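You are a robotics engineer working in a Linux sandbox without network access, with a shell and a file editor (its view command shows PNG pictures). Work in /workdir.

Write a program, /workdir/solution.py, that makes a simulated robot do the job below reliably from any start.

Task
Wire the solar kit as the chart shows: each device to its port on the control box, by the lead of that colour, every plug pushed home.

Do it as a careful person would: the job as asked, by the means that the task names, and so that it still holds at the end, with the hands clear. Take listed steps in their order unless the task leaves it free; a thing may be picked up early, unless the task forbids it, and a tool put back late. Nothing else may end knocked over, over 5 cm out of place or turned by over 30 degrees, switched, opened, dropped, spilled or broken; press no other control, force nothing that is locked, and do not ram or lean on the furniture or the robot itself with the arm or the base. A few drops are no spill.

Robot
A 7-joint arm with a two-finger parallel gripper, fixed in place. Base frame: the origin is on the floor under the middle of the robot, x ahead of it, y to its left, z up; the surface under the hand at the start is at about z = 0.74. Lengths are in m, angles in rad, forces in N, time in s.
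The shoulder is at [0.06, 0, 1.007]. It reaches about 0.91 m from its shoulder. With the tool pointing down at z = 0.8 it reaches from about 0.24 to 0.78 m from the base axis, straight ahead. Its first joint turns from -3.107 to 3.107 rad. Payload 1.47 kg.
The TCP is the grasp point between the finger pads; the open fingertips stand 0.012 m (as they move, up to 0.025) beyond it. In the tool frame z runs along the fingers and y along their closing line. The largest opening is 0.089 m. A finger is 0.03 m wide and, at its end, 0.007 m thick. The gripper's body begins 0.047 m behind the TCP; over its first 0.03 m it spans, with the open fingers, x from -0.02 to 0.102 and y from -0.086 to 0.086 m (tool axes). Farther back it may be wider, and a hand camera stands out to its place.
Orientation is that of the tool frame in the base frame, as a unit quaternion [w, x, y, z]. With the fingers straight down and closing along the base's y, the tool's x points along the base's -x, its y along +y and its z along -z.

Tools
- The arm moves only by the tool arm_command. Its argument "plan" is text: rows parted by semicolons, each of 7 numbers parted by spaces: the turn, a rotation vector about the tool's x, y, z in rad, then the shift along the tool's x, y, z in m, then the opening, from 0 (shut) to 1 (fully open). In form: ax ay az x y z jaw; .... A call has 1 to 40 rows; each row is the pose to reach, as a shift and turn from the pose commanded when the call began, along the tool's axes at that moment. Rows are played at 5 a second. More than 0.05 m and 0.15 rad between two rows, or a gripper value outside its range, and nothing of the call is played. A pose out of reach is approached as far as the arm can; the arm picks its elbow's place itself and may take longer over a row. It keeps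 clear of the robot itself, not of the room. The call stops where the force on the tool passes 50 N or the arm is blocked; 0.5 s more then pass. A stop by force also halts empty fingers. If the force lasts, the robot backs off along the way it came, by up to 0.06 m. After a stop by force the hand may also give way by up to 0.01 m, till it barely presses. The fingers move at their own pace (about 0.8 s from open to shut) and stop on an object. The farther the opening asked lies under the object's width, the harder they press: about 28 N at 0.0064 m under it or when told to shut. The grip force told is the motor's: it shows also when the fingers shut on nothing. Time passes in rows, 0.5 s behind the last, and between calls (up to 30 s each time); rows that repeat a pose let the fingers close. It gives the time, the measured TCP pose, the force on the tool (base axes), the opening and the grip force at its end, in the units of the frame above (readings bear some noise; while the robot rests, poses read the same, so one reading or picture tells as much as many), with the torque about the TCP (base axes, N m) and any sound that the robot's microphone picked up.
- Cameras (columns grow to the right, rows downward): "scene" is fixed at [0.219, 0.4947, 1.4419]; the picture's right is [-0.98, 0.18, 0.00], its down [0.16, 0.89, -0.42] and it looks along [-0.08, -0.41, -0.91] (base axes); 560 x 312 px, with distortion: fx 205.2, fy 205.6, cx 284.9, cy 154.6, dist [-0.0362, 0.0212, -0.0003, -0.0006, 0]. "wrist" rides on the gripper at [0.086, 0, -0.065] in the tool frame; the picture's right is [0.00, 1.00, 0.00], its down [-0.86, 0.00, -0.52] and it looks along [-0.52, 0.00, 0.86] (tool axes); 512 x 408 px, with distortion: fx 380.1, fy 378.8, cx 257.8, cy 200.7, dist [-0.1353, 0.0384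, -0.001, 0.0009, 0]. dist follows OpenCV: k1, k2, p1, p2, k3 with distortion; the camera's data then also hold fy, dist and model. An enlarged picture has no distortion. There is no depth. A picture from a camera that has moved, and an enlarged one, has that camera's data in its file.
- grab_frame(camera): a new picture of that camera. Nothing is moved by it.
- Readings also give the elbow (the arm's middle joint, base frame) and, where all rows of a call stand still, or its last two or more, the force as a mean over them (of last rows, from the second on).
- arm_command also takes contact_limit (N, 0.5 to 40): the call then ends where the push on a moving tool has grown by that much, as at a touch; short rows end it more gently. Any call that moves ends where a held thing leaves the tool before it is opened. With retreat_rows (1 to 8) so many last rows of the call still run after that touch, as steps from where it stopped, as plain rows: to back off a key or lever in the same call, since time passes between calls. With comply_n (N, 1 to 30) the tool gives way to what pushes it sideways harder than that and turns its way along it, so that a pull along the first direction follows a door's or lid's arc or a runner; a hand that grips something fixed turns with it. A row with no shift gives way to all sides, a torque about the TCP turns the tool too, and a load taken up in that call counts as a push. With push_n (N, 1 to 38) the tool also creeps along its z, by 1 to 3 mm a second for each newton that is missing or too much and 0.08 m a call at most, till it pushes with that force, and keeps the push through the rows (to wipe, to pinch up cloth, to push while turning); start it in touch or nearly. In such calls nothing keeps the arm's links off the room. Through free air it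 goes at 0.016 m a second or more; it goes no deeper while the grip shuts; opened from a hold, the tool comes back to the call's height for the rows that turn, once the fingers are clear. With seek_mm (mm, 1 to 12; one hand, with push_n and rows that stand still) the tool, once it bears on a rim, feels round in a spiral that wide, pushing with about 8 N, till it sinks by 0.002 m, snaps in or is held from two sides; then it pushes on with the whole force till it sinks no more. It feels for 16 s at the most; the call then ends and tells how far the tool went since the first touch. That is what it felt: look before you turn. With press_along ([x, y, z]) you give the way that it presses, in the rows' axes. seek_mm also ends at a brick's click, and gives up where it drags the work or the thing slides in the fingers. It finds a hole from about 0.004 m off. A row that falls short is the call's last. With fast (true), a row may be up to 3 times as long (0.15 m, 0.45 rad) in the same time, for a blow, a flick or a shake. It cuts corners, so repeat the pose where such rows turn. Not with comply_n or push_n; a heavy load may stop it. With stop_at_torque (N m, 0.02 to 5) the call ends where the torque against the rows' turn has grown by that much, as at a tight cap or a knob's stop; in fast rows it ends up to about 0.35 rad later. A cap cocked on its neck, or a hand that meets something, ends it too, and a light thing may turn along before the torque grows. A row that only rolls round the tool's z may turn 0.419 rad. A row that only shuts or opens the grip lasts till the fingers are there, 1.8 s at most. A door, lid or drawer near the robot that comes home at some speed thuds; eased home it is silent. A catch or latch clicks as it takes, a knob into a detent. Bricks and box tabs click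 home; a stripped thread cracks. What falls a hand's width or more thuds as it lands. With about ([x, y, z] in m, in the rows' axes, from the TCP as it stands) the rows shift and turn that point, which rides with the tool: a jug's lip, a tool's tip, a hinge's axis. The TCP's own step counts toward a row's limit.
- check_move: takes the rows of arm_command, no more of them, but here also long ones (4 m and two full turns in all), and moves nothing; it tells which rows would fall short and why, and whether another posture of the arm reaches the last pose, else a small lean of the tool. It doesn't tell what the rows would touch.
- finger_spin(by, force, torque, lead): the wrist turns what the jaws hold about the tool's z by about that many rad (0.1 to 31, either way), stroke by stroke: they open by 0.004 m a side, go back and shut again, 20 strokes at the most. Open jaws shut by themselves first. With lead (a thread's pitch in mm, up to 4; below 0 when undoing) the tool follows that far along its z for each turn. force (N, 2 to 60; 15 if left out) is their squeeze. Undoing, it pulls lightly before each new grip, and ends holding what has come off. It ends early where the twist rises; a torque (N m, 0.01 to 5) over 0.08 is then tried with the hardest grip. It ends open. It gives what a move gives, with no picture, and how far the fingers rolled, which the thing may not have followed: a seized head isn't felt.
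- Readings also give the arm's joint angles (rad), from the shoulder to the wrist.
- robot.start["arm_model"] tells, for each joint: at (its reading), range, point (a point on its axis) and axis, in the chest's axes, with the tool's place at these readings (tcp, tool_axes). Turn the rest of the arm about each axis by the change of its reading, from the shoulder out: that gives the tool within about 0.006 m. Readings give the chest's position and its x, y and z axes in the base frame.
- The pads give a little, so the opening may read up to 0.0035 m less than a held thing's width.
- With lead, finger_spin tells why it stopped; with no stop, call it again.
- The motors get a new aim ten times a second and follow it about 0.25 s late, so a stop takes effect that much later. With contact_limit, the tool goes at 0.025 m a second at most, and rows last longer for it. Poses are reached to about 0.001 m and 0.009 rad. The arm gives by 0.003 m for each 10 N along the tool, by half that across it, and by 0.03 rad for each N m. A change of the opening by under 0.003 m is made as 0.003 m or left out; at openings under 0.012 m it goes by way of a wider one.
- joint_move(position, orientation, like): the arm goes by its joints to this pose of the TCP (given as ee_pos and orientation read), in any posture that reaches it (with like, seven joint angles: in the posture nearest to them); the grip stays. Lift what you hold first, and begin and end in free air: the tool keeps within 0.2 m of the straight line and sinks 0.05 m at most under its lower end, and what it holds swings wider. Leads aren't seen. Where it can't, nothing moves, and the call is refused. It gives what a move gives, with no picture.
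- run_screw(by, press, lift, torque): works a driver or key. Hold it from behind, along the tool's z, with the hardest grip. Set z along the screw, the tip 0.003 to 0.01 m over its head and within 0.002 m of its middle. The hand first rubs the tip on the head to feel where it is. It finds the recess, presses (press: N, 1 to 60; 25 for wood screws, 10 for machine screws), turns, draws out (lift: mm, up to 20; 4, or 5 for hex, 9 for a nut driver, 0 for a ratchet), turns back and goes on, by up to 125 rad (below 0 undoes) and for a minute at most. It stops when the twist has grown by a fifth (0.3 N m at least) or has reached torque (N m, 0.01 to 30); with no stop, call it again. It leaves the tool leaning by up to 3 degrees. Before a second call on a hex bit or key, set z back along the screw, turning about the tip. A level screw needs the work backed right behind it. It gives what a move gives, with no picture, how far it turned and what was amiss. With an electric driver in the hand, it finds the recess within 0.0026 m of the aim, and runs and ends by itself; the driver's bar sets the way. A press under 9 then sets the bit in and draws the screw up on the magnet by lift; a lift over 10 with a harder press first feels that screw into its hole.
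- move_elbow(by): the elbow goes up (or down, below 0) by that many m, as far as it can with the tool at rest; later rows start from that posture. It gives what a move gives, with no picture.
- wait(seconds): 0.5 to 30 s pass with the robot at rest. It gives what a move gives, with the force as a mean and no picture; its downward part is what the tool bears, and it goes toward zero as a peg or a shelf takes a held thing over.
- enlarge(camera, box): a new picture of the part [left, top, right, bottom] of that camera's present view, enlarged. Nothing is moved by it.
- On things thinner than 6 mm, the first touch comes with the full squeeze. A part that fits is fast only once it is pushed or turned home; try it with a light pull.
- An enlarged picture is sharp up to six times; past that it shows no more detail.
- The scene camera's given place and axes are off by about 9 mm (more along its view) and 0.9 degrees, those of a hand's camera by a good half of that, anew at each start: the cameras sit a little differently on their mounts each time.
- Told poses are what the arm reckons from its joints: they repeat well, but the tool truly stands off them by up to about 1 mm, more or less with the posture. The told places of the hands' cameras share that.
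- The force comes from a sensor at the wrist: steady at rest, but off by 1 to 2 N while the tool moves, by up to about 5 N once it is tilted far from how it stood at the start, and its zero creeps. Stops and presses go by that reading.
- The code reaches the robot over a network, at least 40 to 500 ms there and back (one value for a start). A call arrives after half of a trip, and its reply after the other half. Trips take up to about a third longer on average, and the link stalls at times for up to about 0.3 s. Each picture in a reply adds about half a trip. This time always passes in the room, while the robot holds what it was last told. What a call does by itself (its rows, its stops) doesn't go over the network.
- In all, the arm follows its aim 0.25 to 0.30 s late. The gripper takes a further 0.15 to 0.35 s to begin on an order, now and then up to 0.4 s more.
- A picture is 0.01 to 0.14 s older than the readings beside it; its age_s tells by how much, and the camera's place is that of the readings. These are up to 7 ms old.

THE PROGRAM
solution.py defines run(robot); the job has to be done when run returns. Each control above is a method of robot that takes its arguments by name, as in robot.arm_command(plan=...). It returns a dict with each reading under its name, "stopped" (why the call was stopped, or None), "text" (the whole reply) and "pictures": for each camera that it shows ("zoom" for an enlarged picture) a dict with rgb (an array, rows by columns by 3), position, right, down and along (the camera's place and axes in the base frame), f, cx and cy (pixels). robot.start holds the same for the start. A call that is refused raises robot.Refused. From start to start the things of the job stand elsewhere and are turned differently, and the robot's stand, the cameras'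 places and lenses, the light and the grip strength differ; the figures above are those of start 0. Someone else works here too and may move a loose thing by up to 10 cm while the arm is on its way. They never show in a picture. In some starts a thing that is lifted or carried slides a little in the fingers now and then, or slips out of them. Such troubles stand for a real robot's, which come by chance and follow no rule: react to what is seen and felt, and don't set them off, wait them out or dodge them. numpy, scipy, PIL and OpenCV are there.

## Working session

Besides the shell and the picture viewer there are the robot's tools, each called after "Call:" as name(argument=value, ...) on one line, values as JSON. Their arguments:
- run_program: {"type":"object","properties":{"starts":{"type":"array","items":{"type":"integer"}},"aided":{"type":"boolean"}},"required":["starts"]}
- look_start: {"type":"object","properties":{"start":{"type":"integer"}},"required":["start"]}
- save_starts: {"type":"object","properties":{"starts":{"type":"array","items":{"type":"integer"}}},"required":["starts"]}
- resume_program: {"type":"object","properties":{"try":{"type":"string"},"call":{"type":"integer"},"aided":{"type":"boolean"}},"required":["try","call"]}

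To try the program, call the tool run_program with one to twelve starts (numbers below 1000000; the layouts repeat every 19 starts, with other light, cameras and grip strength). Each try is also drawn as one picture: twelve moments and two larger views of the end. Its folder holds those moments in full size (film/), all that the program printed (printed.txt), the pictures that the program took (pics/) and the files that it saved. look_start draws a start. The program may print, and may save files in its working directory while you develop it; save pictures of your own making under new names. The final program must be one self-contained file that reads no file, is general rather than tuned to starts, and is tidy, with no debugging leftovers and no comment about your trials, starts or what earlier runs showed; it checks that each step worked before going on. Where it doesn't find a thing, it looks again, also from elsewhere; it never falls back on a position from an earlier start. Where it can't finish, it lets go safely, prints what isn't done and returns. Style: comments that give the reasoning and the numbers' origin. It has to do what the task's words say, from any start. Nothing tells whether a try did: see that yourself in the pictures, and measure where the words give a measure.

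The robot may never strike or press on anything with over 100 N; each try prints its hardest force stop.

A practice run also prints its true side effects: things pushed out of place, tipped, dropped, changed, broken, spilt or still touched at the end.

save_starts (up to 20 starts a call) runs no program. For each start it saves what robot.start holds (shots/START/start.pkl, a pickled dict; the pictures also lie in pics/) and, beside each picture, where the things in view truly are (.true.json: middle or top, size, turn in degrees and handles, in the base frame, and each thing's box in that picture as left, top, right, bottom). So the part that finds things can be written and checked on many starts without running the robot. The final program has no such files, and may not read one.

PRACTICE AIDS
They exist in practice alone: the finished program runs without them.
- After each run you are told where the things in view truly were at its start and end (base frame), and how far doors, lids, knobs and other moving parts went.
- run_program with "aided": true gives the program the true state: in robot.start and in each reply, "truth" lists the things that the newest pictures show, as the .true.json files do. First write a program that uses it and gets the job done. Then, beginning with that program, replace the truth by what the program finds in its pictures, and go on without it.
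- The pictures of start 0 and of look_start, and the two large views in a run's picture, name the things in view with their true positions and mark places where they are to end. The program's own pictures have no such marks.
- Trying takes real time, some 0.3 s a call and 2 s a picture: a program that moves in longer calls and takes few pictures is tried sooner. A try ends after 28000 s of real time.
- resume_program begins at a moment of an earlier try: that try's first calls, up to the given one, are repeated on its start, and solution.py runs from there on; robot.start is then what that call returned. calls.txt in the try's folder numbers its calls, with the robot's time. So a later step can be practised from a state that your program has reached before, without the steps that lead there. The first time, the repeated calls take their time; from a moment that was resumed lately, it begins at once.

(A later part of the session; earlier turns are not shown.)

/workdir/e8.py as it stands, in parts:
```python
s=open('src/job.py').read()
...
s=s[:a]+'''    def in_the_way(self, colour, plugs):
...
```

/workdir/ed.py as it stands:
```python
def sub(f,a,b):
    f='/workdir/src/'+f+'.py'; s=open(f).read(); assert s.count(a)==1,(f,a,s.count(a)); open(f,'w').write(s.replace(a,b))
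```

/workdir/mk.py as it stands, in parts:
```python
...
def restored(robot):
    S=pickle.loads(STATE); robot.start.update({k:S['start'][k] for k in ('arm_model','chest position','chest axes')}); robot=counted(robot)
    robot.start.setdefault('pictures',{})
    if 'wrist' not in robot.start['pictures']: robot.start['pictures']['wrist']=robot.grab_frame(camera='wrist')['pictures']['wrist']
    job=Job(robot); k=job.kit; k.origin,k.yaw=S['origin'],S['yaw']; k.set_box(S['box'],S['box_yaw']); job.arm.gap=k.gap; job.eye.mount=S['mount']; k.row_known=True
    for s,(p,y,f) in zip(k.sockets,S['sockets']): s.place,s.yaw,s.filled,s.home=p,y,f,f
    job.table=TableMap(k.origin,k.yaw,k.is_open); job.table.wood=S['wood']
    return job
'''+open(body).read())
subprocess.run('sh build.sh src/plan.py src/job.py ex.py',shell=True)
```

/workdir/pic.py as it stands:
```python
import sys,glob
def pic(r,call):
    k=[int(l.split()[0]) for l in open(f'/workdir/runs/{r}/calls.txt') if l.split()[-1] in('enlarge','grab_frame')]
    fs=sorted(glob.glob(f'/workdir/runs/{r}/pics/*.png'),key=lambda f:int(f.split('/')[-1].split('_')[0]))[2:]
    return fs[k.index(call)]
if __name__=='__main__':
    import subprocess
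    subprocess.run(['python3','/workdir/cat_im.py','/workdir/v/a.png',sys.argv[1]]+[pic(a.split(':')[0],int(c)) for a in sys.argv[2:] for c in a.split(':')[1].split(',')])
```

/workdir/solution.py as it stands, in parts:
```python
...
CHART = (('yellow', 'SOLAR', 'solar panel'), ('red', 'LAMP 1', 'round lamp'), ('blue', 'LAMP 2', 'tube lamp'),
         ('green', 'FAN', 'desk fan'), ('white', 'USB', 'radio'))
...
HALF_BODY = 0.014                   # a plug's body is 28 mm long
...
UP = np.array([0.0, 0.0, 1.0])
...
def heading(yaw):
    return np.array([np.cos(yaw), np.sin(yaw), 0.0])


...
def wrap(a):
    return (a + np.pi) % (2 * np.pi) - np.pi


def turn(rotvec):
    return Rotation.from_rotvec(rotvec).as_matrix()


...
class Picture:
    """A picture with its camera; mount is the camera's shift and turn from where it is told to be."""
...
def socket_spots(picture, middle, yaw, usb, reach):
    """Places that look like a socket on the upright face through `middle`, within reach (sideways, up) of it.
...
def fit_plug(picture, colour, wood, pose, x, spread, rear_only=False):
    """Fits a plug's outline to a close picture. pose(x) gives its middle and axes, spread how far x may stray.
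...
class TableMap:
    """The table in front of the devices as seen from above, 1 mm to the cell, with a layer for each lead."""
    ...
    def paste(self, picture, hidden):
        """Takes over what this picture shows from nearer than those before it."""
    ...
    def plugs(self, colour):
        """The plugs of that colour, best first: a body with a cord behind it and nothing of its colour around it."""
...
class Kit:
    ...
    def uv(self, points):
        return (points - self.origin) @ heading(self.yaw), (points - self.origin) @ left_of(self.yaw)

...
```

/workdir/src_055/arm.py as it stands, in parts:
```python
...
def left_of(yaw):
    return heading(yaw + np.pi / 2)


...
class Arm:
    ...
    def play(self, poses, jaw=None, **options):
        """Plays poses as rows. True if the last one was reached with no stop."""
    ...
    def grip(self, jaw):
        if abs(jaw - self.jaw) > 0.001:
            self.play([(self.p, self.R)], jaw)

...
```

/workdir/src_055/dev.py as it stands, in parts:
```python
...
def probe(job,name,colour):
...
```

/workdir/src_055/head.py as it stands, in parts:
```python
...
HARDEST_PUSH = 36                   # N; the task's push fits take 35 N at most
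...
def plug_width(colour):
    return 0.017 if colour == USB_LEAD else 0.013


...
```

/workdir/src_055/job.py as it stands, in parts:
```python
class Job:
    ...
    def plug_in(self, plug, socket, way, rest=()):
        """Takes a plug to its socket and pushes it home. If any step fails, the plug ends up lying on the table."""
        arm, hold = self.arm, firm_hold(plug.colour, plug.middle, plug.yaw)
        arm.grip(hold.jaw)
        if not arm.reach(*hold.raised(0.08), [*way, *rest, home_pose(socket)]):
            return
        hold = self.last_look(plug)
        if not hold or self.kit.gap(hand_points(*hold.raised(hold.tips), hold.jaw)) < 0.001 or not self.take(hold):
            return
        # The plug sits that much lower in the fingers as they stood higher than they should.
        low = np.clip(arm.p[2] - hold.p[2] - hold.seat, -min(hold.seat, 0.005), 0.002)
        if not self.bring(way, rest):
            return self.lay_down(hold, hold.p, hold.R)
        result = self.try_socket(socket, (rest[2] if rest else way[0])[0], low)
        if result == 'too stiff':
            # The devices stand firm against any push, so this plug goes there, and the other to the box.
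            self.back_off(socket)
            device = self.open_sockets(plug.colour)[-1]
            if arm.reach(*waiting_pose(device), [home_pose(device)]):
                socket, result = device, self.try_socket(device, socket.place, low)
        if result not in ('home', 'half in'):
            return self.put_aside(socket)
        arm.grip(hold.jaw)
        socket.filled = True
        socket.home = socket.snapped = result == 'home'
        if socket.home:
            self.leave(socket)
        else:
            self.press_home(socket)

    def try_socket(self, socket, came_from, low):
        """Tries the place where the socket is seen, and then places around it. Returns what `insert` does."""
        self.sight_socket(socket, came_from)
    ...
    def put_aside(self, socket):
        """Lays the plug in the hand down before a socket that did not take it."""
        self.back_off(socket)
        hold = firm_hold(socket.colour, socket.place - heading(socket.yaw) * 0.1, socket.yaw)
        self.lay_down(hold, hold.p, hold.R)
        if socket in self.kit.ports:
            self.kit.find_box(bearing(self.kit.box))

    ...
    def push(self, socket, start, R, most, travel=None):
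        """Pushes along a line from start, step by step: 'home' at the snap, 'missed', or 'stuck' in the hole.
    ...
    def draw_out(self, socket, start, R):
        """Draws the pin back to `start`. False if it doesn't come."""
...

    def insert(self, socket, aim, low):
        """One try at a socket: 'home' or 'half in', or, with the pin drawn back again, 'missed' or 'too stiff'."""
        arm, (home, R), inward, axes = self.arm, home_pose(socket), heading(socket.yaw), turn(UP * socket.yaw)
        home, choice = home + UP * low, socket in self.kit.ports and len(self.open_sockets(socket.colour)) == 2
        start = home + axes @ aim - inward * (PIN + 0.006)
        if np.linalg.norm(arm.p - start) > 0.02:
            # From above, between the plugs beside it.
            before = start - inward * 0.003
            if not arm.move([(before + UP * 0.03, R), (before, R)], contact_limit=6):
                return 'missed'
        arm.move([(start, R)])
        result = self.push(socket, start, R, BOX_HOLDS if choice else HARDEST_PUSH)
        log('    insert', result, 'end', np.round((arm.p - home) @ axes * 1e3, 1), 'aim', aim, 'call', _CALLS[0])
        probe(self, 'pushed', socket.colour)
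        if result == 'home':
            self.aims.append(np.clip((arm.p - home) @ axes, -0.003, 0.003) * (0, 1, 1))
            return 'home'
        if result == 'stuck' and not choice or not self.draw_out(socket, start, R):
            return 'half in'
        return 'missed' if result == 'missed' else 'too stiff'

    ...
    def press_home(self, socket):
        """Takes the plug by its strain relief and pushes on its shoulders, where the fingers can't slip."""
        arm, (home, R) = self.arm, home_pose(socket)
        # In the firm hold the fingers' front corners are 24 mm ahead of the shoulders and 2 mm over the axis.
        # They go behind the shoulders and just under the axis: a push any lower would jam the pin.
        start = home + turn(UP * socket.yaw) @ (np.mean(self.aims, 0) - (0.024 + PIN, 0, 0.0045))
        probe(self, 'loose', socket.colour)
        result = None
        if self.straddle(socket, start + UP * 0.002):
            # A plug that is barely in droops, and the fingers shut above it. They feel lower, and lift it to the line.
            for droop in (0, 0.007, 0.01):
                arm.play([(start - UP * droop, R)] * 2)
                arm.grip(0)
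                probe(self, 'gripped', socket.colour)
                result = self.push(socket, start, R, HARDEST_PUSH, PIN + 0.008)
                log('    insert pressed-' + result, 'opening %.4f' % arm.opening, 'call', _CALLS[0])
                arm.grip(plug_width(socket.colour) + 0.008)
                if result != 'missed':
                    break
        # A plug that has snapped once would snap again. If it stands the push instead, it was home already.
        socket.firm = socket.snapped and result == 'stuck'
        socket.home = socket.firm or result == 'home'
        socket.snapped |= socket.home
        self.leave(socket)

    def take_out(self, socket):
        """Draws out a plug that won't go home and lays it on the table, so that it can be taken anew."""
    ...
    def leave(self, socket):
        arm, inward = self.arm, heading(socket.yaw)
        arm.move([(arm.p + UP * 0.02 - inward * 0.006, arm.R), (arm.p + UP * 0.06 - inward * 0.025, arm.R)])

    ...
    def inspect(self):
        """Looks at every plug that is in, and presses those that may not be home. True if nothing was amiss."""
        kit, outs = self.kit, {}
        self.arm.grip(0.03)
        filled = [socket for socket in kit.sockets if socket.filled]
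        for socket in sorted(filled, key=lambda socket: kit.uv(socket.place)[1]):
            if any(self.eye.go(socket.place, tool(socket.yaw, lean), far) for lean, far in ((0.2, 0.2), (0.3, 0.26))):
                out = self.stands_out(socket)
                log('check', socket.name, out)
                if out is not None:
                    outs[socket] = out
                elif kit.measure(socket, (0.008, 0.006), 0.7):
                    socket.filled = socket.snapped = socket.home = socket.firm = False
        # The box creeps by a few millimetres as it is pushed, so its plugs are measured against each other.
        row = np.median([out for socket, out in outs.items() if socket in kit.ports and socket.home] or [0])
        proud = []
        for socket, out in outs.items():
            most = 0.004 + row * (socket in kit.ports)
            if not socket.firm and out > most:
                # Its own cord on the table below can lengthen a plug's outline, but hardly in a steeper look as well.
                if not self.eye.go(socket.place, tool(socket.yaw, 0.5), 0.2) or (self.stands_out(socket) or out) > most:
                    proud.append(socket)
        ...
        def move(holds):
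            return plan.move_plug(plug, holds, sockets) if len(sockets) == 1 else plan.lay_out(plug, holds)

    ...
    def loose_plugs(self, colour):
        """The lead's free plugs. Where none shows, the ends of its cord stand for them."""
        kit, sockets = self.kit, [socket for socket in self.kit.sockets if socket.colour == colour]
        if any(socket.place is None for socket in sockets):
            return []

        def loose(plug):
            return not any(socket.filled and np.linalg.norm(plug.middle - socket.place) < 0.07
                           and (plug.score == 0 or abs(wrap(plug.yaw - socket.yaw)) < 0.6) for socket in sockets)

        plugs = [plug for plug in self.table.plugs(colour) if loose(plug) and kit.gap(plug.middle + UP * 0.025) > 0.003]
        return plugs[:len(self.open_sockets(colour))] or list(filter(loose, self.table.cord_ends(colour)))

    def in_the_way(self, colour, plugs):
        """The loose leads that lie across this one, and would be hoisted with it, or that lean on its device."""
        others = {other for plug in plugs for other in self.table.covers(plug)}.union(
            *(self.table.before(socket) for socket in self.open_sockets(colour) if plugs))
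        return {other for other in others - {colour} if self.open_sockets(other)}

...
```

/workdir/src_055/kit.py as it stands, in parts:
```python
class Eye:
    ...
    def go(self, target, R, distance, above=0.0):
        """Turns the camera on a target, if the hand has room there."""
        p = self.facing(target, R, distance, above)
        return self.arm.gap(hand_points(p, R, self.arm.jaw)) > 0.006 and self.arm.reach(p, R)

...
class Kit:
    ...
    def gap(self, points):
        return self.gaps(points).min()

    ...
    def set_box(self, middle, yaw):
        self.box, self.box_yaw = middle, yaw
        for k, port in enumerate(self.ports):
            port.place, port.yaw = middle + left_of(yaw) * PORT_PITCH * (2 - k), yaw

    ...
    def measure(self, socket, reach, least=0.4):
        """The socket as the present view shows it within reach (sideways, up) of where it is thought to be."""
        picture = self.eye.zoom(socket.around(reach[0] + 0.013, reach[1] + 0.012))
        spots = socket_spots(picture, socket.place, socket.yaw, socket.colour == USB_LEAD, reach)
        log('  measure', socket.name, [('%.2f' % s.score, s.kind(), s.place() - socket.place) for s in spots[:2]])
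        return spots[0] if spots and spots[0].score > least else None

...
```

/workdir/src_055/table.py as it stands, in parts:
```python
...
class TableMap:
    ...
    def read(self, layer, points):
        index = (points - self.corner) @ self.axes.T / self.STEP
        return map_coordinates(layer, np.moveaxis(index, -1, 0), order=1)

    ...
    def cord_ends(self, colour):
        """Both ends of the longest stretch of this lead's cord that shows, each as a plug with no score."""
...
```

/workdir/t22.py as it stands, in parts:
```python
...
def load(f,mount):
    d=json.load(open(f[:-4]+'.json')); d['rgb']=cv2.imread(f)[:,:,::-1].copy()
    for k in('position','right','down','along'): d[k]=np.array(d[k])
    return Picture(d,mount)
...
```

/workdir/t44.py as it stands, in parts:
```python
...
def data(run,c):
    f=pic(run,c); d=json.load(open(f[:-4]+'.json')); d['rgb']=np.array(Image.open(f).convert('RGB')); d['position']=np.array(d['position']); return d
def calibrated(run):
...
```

View /workdir/v/b.png

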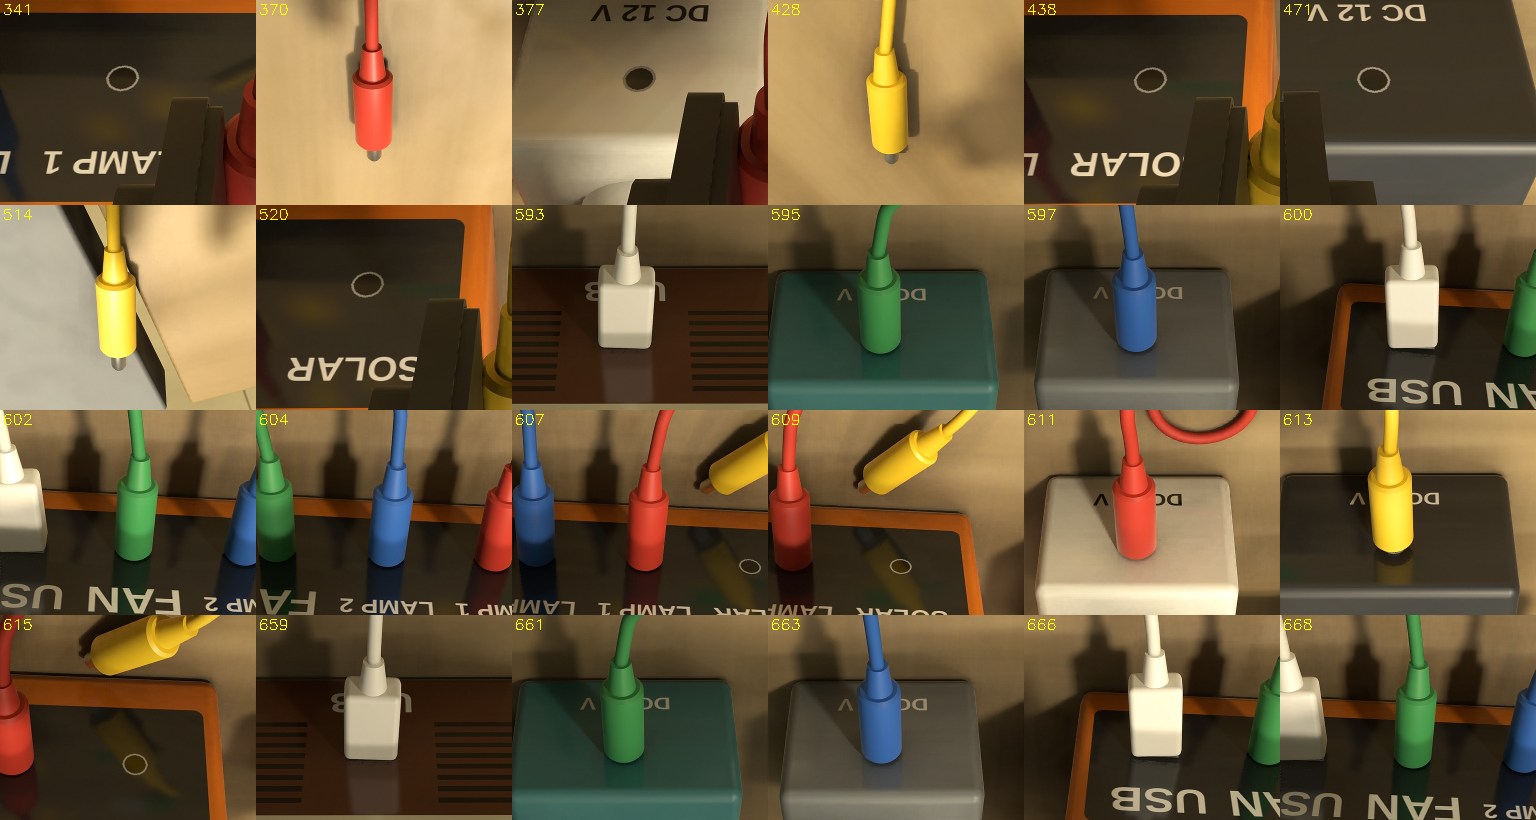

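View /workdir/v/a.png

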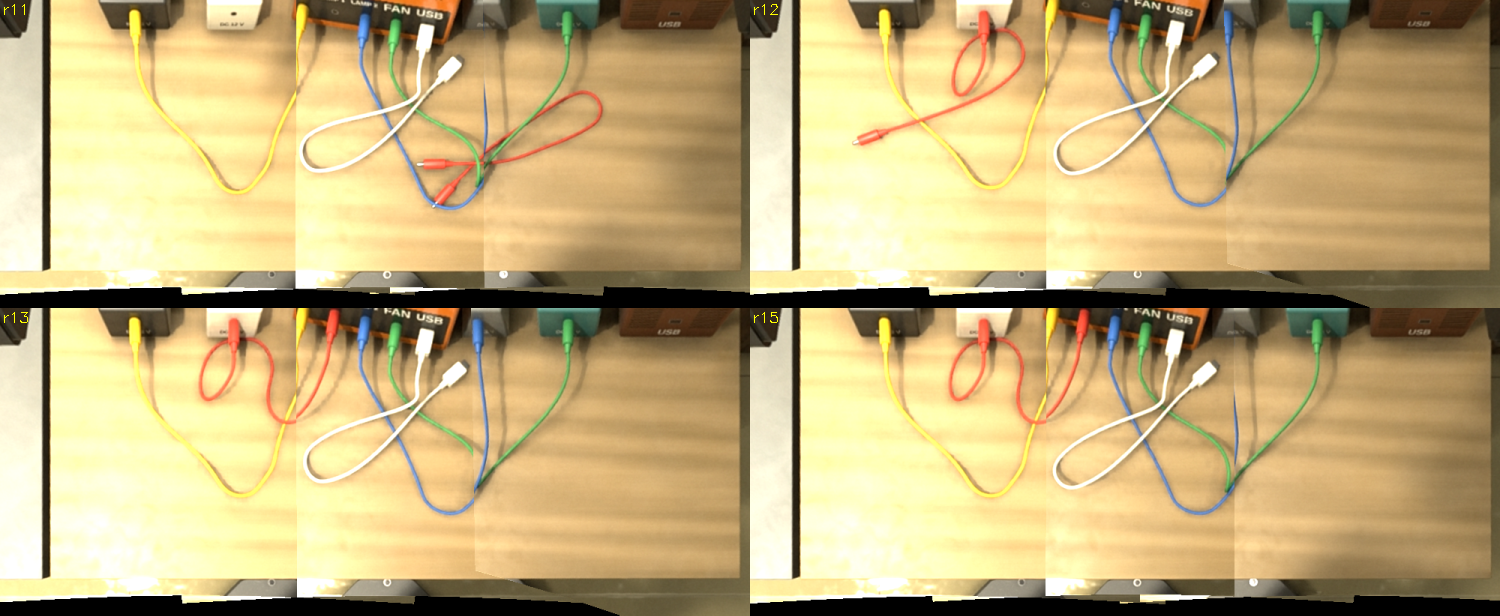

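```bash
cd /workdir && cat > t48.py <<'EOF'
import glob,pickle
from t44 import *
import solution as N
def table(run,k,eye,gs):
    M=TableMap(k.origin,k.yaw,lambda p:k.uv(p)[0]<0.0)
    for g in gs:
        Q=Picture(data(run,g),eye.mount); M.paste(Q,np.zeros((Q.height,Q.width),np.uint8))
    return M
run='049_start96'; k,eye,E,G=calibrated(run)
for c in (486,518,646): print('half in',[round(s.score,2) for s in socket_spots(Picture(data(run,c),eye.mount),np.array([0.5538,0.4184,0.775]),0.0,False,(0.008,0.006))[:2]])
run='057_start115'; k,eye,E,G=calibrated(run); M=table(run,k,eye,G[-3:]); s=k.ports[0]
for c in (609,615,677,723):
    P=Picture(data(run,c),eye.mount); sp=socket_spots(P,s.place,s.yaw,False,(0.014,0.01))[:1]
    middle=s.place-heading(s.yaw)*HALF_BODY; axes=turn(UP*s.yaw)
    print('empty',[(round(x.score,2),np.round((x.place()-s.place)*1e3,1)) for x in sp],N.fit_plug(P,'yellow',M.wood,lambda x:(middle+axes@(-x[0],x[1],0),axes),(0,0),(0.005,0.003),rear_only=True))
run='057_start287'; k,eye,E,G=calibrated(run); s=k.ports[4]
for i in (3,6,9):
    M=table(run,k,eye,G[-i-3:-i]); print([(np.round((p.middle-s.place)@turn(UP*s.yaw),3)[:2],round(wrap(p.yaw-s.yaw),2),round(p.score,2)) for p in M.plugs('white')])
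# where seated plugs show in the maps
R=[]
for f in sorted(glob.glob('runs/04[148]_*/state_*.pkl'))[::2]:
    S=pickle.load(open(f,'rb')); M=TableMap(S['origin'],S['yaw'],lambda p:np.ones(p.shape[:-1],bool))
    M.layers={c:np.float32(cv2.imdecode(v,0))/255 for c,v in S['layers'].items()}
    for i,(c,_,_) in enumerate(CHART):
        two=[S['sockets'][i],S['sockets'][i+5]]
        if sum(x[2] for x in two)==1:
            place,yaw,_=[x for x in two if x[2]][0]
            for p in M.plugs(c):
                if np.linalg.norm(p.middle-place)<0.07: R.append((*((p.middle-place)@turn(UP*yaw))[:2],wrap(p.yaw-yaw),p.score))
R=np.array(R); print(len(R)); near=R[np.abs(R[:,2])<0.6]; print(np.percentile(near[:,:3],[0,2,25,50,75,98,100],axis=0).round(3)); print(R[np.abs(R[:,2])>=0.6].round(3)); print(near[(np.abs(near[:,1])>0.018)|(near[:,0]<-0.04)].round(3))
EOF
time python3 t48.py
```

```text
half in []
half in []
half in []
empty [(np.float64(0.64), array([8.2, 3.2, 0. ]))] (array([ 0.01399355, -0.00062078]), np.float64(0.4867963977219597))
empty [(np.float64(0.71), array([8.9, 3.6, 0. ]))] (array([-0.0175    , -0.00155732]), np.float64(0.5357638782081878))
empty [] (array([0., 0.]), 1.0)
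empty [] (array([0., 0.]), 1.0)
[(array([-0.016, -0.049]), np.float64(-0.6), np.float64(1.44)), (array([-0.043,  0.51 ]), np.float64(0.03), np.float64(1.14)), (array([-0.068,  0.508]), np.float64(-3.06), np.float64(1.11))]
[(array([-0.016, -0.049]), np.float64(-0.6), np.float64(1.44)), (array([-0.067,  0.507]), np.float64(-2.95), np.float64(1.12)), (array([-0.044,  0.51 ]), np.float64(0.04), np.float64(1.1))]
[(array([-0.016, -0.047]), np.float64(-0.57), np.float64(1.43)), (array([-0.069,  0.507]), np.float64(-3.05), np.float64(1.12)), (array([-0.044,  0.509]), np.float64(0.06), np.float64(1.07))]
81
[[-0.015 -0.01  -0.114]
 [-0.015 -0.01  -0.107]
 [-0.014 -0.001 -0.017]
 [-0.013  0.001  0.004]
 [-0.012  0.004  0.036]
 [-0.008  0.011  0.132]
 [-0.004  0.013  0.145]]
[]
[]
real	0m19.:00s
user	0m20.212s
sys	0m0.625s
```

```bash
cd /workdir && python3 - <<'EOF'
from ed import sub
s=open('src/job.py').read()
a=s.index("        def loose(plug):"); b=s.index("    def in_the_way")
s=s[:a]+'''        used = [socket for socket in sockets if socket.filled]

        def seated(plug):
            """A plug in its socket shows in the map too, shifted by up to 15 mm, since it is above the table."""
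            return any(np.linalg.norm((plug.middle - socket.place + heading(socket.yaw) * HALF_BODY)[:2]) < 0.025
                       and abs(wrap(plug.yaw - socket.yaw)) < 0.6 for socket in used)

        plugs = [plug for plug in self.table.plugs(colour)
                 if not seated(plug) and kit.gap(plug.middle + UP * 0.025) > 0.003]
        if plugs:
            return plugs[:len(sockets) - len(used)]
        # If both ends are at the used socket, the free plug lies under the other, and a drag will tell which is which.
        ends = self.table.cord_ends(colour)
        return [end for end in ends if all(np.linalg.norm(end.middle - socket.place) > 0.07 for socket in used)] or ends

'''+s[b:]
s=s.replace("            return []\n\n        used =","            return []\n        used =")
open('src/job.py','w').write(s)
sub('job','''                if out is not None:
                    outs[socket] = out
                elif kit.measure(socket, (0.008, 0.006), 0.7):
                    socket.filled = socket.snapped = socket.home = socket.firm = False
''','''                # A plug that has fallen out may lie right below, and pass for one that is in; the bare hole tells.
                if (out is None or abs(out) > 0.004 or not socket.home) and kit.measure(socket, (0.014, 0.01), 0.6):
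                    socket.filled = socket.snapped = socket.home = socket.firm = False
                elif out is not None:
                    outs[socket] = out
''')
sub('job','''                self.press_home(socket)
                if socket in proud and not socket.snapped:
                    self.take_out(socket)
''','''                stood = self.press_home(socket) == 'stuck'
                if not socket.snapped and (socket in proud or not stood):
                    self.take_out(socket)
''')
sub('job','''        socket.snapped |= socket.home
        self.leave(socket)
''','''        socket.snapped |= socket.home
        self.leave(socket)
        return result
''')
sub('job','''        """Takes the plug by its strain relief and pushes on its shoulders, where the fingers can't slip."""''',
'''        """Pushes on the plug's shoulders, where the fingers can't slip. Returns what `push` does, if it came to that."""''')
sub('job','''                return self.put_aside(socket)
            arm.grip(plug_width(socket.colour) + 0.008)
''','''                return self.put_aside(socket)
            socket.filled = arm.opening > 0.002     # fingers that shut on nothing show that it has fallen out
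            arm.grip(plug_width(socket.colour) + 0.008)
''')
sub('job','''    def insert(self, socket, aim, low):''','''    def is_caught(self, socket):
        """Whether the pin resists a nudge to either side, as it does in the hole and not on the face around it."""
        arm, p, R, left, forces = self.arm, self.arm.p, self.arm.R, left_of(socket.yaw), []
        for side in (1, -1, 0):
            arm.play([(p + left * side * 0.0025, R)] * 2)
            forces.append(arm.force @ left)
        log('    nudge', np.round(forces, 1))
        return forces[1] - forces[0] > 5

    def insert(self, socket, aim, low):''')
sub('job','''        if result == 'stuck' and not choice or not self.draw_out(socket, start, R):''','''        # A plug that folds in the fingers feels like one that goes in, and would fall if it were let go.
        if result == 'stuck' and not self.is_caught(socket):
            result = 'missed'
        if result == 'stuck' and not choice or not self.draw_out(socket, start, R):''')
EOF
python3 strip.py; cat > e20.py <<'EOF'
def run(robot):
    job=restored(robot); arm=job.arm; arm.jaw=0; k=job.kit; s=k.devices[0]
    k.origin,k.yaw=np.array([0.554,0.123,0.775]),0.0; k.set_box(np.array([0.5508,0.1231,0.775]),0.087)
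    for d in k.devices: d.place=None
    s.yaw=0.0; s.place=np.array([0.554,0.419,0.775]); p,R=arm.p.copy(),arm.R.copy(); X=heading(0.0)
    probe(job,'held','yellow'); log(arm.force); log('caught',job.is_caught(s)); probe(job,'held','yellow')
    for out in (0.001,0.002,0.003):
        arm.play([(p-X*out,R)]*2); log(out,arm.force,'caught',job.is_caught(s))
    start=p-X*0.012; log('drawn',job.draw_out(s,start,R))
    for dy in (0.006,0.003):
        st=start+left_of(0.0)*dy; arm.move([(st,R)]); log('push',job.push(s,st,R,HARDEST_PUSH),arm.force); log('caught',job.is_caught(s)); job.draw_out(s,st,R)
    arm.move([(start,R)]); log('push',job.push(s,start,R,HARDEST_PUSH),arm.force); log('caught',job.is_caught(s)); probe(job,'end','yellow')
EOF
python3 mk.py 048_start116 28 e20.py
```

```text
1821 lines; longest 121 0
```

Call:
resume_program(try="049_start96", call=277, aided=true)

```text
start 96: the program ran to its end; ended at 788 s after 99 calls; force stops 0; side effects: solar yellow lead b is still touched; picture: runs/058_start96/film.png
truly, at the start (base frame, m): yellow lead middle [0.474, 0.184, 0.742]; yellow plug middle [0.387, 0.075, 0.746], turned 151.0 degrees; yellow plug middle [0.426, 0.053, 0.746], turned 151.0 degrees; red lead middle [0.383, -0.136, 0.743]; red plug middle [0.296, -0.029, 0.746], turned 37.0 degrees; red plug middle [0.332, -0.006, 0.746], turned 30.0 degrees; blue lead middle [0.331, 0.355, 0.742]; blue plug middle [0.295, 0.22, 0.746], turned 174.0 degrees; blue plug middle [0.34, 0.216, 0.746], turned 174.0 degrees; green lead middle [0.523, 0.344, 0.761]; green plug middle [0.46, 0.228, 0.746], turned 152.0 degrees; green plug middle [0.502, 0.209, 0.746], turned 154.0 degrees; white lead middle [0.445, -0.18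, 0.743]; white plug middle [0.479, -0.045, 0.745], turned -24.0 degrees; white plug middle [0.52, -0.064, 0.745], turned -23.0 degrees; control box middle [0.605, 0.129, 0.793], turned -85.0 degrees
truly, at the end (base frame, m): yellow lead middle [0.416, 0.309, 0.754]; yellow plug middle [0.53, 0.199, 0.776], turned -85.0 degrees; yellow plug middle [0.54, 0.421, 0.775], turned 89.0 degrees; red lead middle [0.422, -0.095, 0.742]; red plug middle [0.295, -0.035, 0.746], turned 65.0 degrees; red plug middle [0.314, -0.014, 0.747], turned 70.0 degrees; blue lead middle [0.33, 0.355, 0.742]; blue plug middle [0.295, 0.22, 0.746], turned 174.0 degrees; blue plug middle [0.339, 0.215, 0.747], turned 178.0 degrees; green lead middle [0.462, -0.043, 0.77]; green plug middle [0.54, 0.085, 0.776], turned 92.0 degrees; green plug middle [0.54, -0.149, 0.777], turned 89.0 degrees; white lead middle [0.44, -0.112, 0.766]; white plug middle [0.543, 0.046, 0.776], turned -81.0 degrees; white plug middle [0.54, -0.279, 0.775], turned 88.0 degrees; red tape gun middle [0.438, 0.699, 0.769], turned 2.0 degrees
```

```bash
cd /workdir; cat runs/058_start96/log.txt
```

```text
    PROBE held [-2.1  0.2  3.7] yaw 5 tilt 102 z [0.758, 0.785]
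[-6.2  1.1 -4. ]
    nudge [-1.6  1.   0.8]
caught False
    PROBE held [-2.2  0.3  3.7] yaw 5 tilt 102 z [0.758, 0.785]
    nudge [-1.4  1.3  1.1]
0.001 [-4.6  1.3 -4.5] caught False
    nudge [-0.5  3.4  1.9]
0.002 [-0.6  3.4 -6.4] caught False
    nudge [1.9 4.8 4.5]
0.003 [ 4.5  5.1 -9.5] caught False
drawn True
       [-0.5  0.7 -0.2] [0. 0. 0.] [0. 0.]
       [ 1.2 -0.  -0.5] [-0.3  0.3 -0.2] [0. 0.]
       [ 2.9  0.1 -0.3] [-0.4  0.1 -0.1] [0. 0.]
       [ 4.6 -0.3  1.1] [0.  0.1 0.1] [0. 0.]
       [ 6.7  1.1 -0.3] [-0.6  0.2  0. ] [0. 0.]
       [ 6.7  0.3 -0.4] [-3.7  0.2  0.6] [0. 0.]
       [ 6.7  0.1 -1. ] [-5.2 -0.2  0.4] [0. 0.]
       [ 6.7  0.  -1. ] [-7.8 -0.5 -0.3] [0. 0.]
       [ 6.5  0.2 -0.7] [-10.6  -0.4   0.1] [0.05 0.  ]
       [ 6.8  0.4 -0.7] [-11.9  -0.8  -0.1] [0.   0.04]
       [ 7.2  0.5 -0.9] [-10.2   0.7  -2.5] [-0.05  0.  ]
       [ 7.1  0.5 -0.3] [-13.    0.1  -1.5] [ 0.   -0.04]
       [6.5 0.6 0.2] [-12.6   0.2  -2. ] [0.05 0.  ]
       [6.9 0.5 0.2] [-11.7   1.7  -2.1] [0.   0.04]
       [7.2 0.2 0.7] [-13.2   1.2  -1.5] [-0.05  0.  ]
push missed [-5.5  1.6 -0.9]
    nudge [-1.5  0.4  1.1]
caught False
       [-0.1 -0.7 -0.1] [0. 0. 0.] [0. 0.]
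       [ 1.8  0.2 -0.4] [-0.5  0.   0.1] [0. 0.]
       [2.9 0.6 1.1] [-0.3  0.1 -0.3] [0. 0.]
       [ 4.7 -0.3 -0.2] [-0.5  0.  -0.1] [0. 0.]
       [ 6.7  0.6 -0.4] [-0.6  0.  -0.1] [0. 0.]
       [ 6.7  0.9 -0.7] [-2.9  0.3 -0.8] [0. 0.]
       [ 6.8 -0.1 -0.4] [-6.   0.1 -0.7] [0. 0.]
       [ 6.8 -0.2 -0.2] [-9.1 -1.2  1.7] [0. 0.]
       [ 6.5 -0.1 -0.5] [-11.7  -1.8   1. ] [0.05 0.  ]
       [ 7.1 -0.  -0.4] [-11.6  -1.7   1.3] [0.   0.04]
       [ 7.5  0.6 -0.8] [-9.7 -0.7 -1. ] [-0.05  0.  ]
       [10.2 -2.2 -1.2] [-9.2 -2.5 -1.2] [ 0.   -0.04]
       [10.1 -1.7 -1. ] [-13.   -5.7   0. ] [ 0.   -0.04]
       [11.2 -1.3 -0.9] [-13.8  -6.2  -0.6] [0.05 0.  ]
       [11.2 -1.4 -0.8] [-17.1  -8.6  -0.5] [0.05 0.  ]
       [12.2 -1.1 -0.7] [-19.3 -10.3  -1.5] [0.   0.04]
       [12.2 -1.  -0.7] [-21.4 -11.1  -0.9] [0.   0.04]
       [12.9 -1.4  0.4] [-24.5 -15.8  -0.4] [-0.05  0.  ]
push stuck [-4.  -7.8 -7. ]
    nudge [-10.9  -7.6  -7.8]
caught False
      stop: None [-0.0099  0.0146  0.0045] [-0.1  4.5 -2.2]
       [-0.3 -0.2 -1. ] [0. 0. 0.] [0. 0.]
       [ 1.8  0.4 -0.4] [-0.2 -0.3 -0.3] [0. 0.]
       [3.7 0.1 0.6] [-0.4 -0.2  0.1] [0. 0.]
       [ 4.7 -0.4 -0.8] [-0.3 -0.1 -0.1] [0. 0.]
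       [7.  0.1 0.3] [-0.3 -0.2 -0.1] [0. 0.]
       [8.3 0.2 0.1] [-1.9  0.2 -0.3] [0. 0.]
       [ 9.2 -0.3  0.2] [-3.4  0.  -0.4] [0. 0.]
       [10.2  0.2  0.1] [-5.6 -1.5  0.6] [0. 0.]
       [10.3  0.5 -0.1] [-8.8 -1.8  1.6] [0. 0.]
       [10.9  0.6 -0.2] [-9.8 -2.4  2.7] [0.05 0.  ]
       [11.9  1.  -0.4] [-10.7  -1.4   2.8] [0.   0.04]
       [11.9  1.3 -0.8] [-12.5  -0.1   1.8] [0.   0.04]
       [12.3  1.1 -0.9] [-12.3   1.3  -0.1] [-0.05  0.  ]
       [12.5  0.9 -1.1] [-14.6   2.   -0.4] [ 0.   -0.04]
       [12.7  1.2 -1.1] [-14.    4.   -3.9] [0.05 0.  ]
       [13.   1.  -1.1] [-14.7   6.2  -5.2] [0.   0.04]
       [13.4  1.  -0.6] [-15.4   5.8  -5.7] [-0.05  0.  ]
       [13.4  0.7 -0.6] [-18.8   5.8  -6.5] [ 0.   -0.04]
      HEARD : snap 94
       [16.1  0.5 -0.6] [-14.7   9.3  -9.8] [0.05 0.  ]
push home [ -2.7  14.2 -14.9]
    nudge [10.2 14.3 14.5]
caught False
    PROBE end [-3.3  0.5  4.7] yaw 1 tilt 93 z [0.765, 0.785]
```

```bash
cd /workdir && grep -n "is_caught" -r src && wc -l src/*.py && cat strip.py
```

```text
src/job.py:297:    def is_caught(self, socket):
src/job.py:324:        if result == 'stuck' and not self.is_caught(socket):
   246 src/arm.py
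    37 src/dev.py
    69 src/head.py
   576 src/job.py
   263 src/kit.py
   313 src/plan.py
   230 src/see.py
   159 src/table.py
  1893 total
"""Builds the final solution.py: the sources without the development statements."""
import ast,re
s=''.join(open('src/%s.py'%f).read() for f in 'head arm see table kit plan job'.split())
L=s.split('\n'); drop=set()
for n in ast.walk(ast.parse(s)):
    v=n.value if isinstance(n,(ast.Expr,ast.Assign)) else None
    if isinstance(v,ast.IfExp): v=v.body
    if isinstance(v,ast.Call) and getattr(v.func,'id','') in('log','probe','peek','dump_map','counted'): drop|=set(range(n.lineno-1,n.end_lineno))
s='\n'.join(l for i,l in enumerate(L) if i not in drop and l.strip()!='seen += plugs')
s=s.replace('plan, options, seen = Planner(self.kit, self.table), [], []','plan, options = Planner(self.kit, self.table), []')
assert not re.search(r'_CALLS|_T0|\bprobe\(|(?<![.\w])log\([\'"]|pickle|open\(',s.replace('is_open(','')); compile(s,'s','exec')
open('solution.py','w').write(s); print(len(s.split('\n')),'lines; longest',max(map(len,s.split('\n'))),sum(len(l)>125 for l in s.split('\n')))
```

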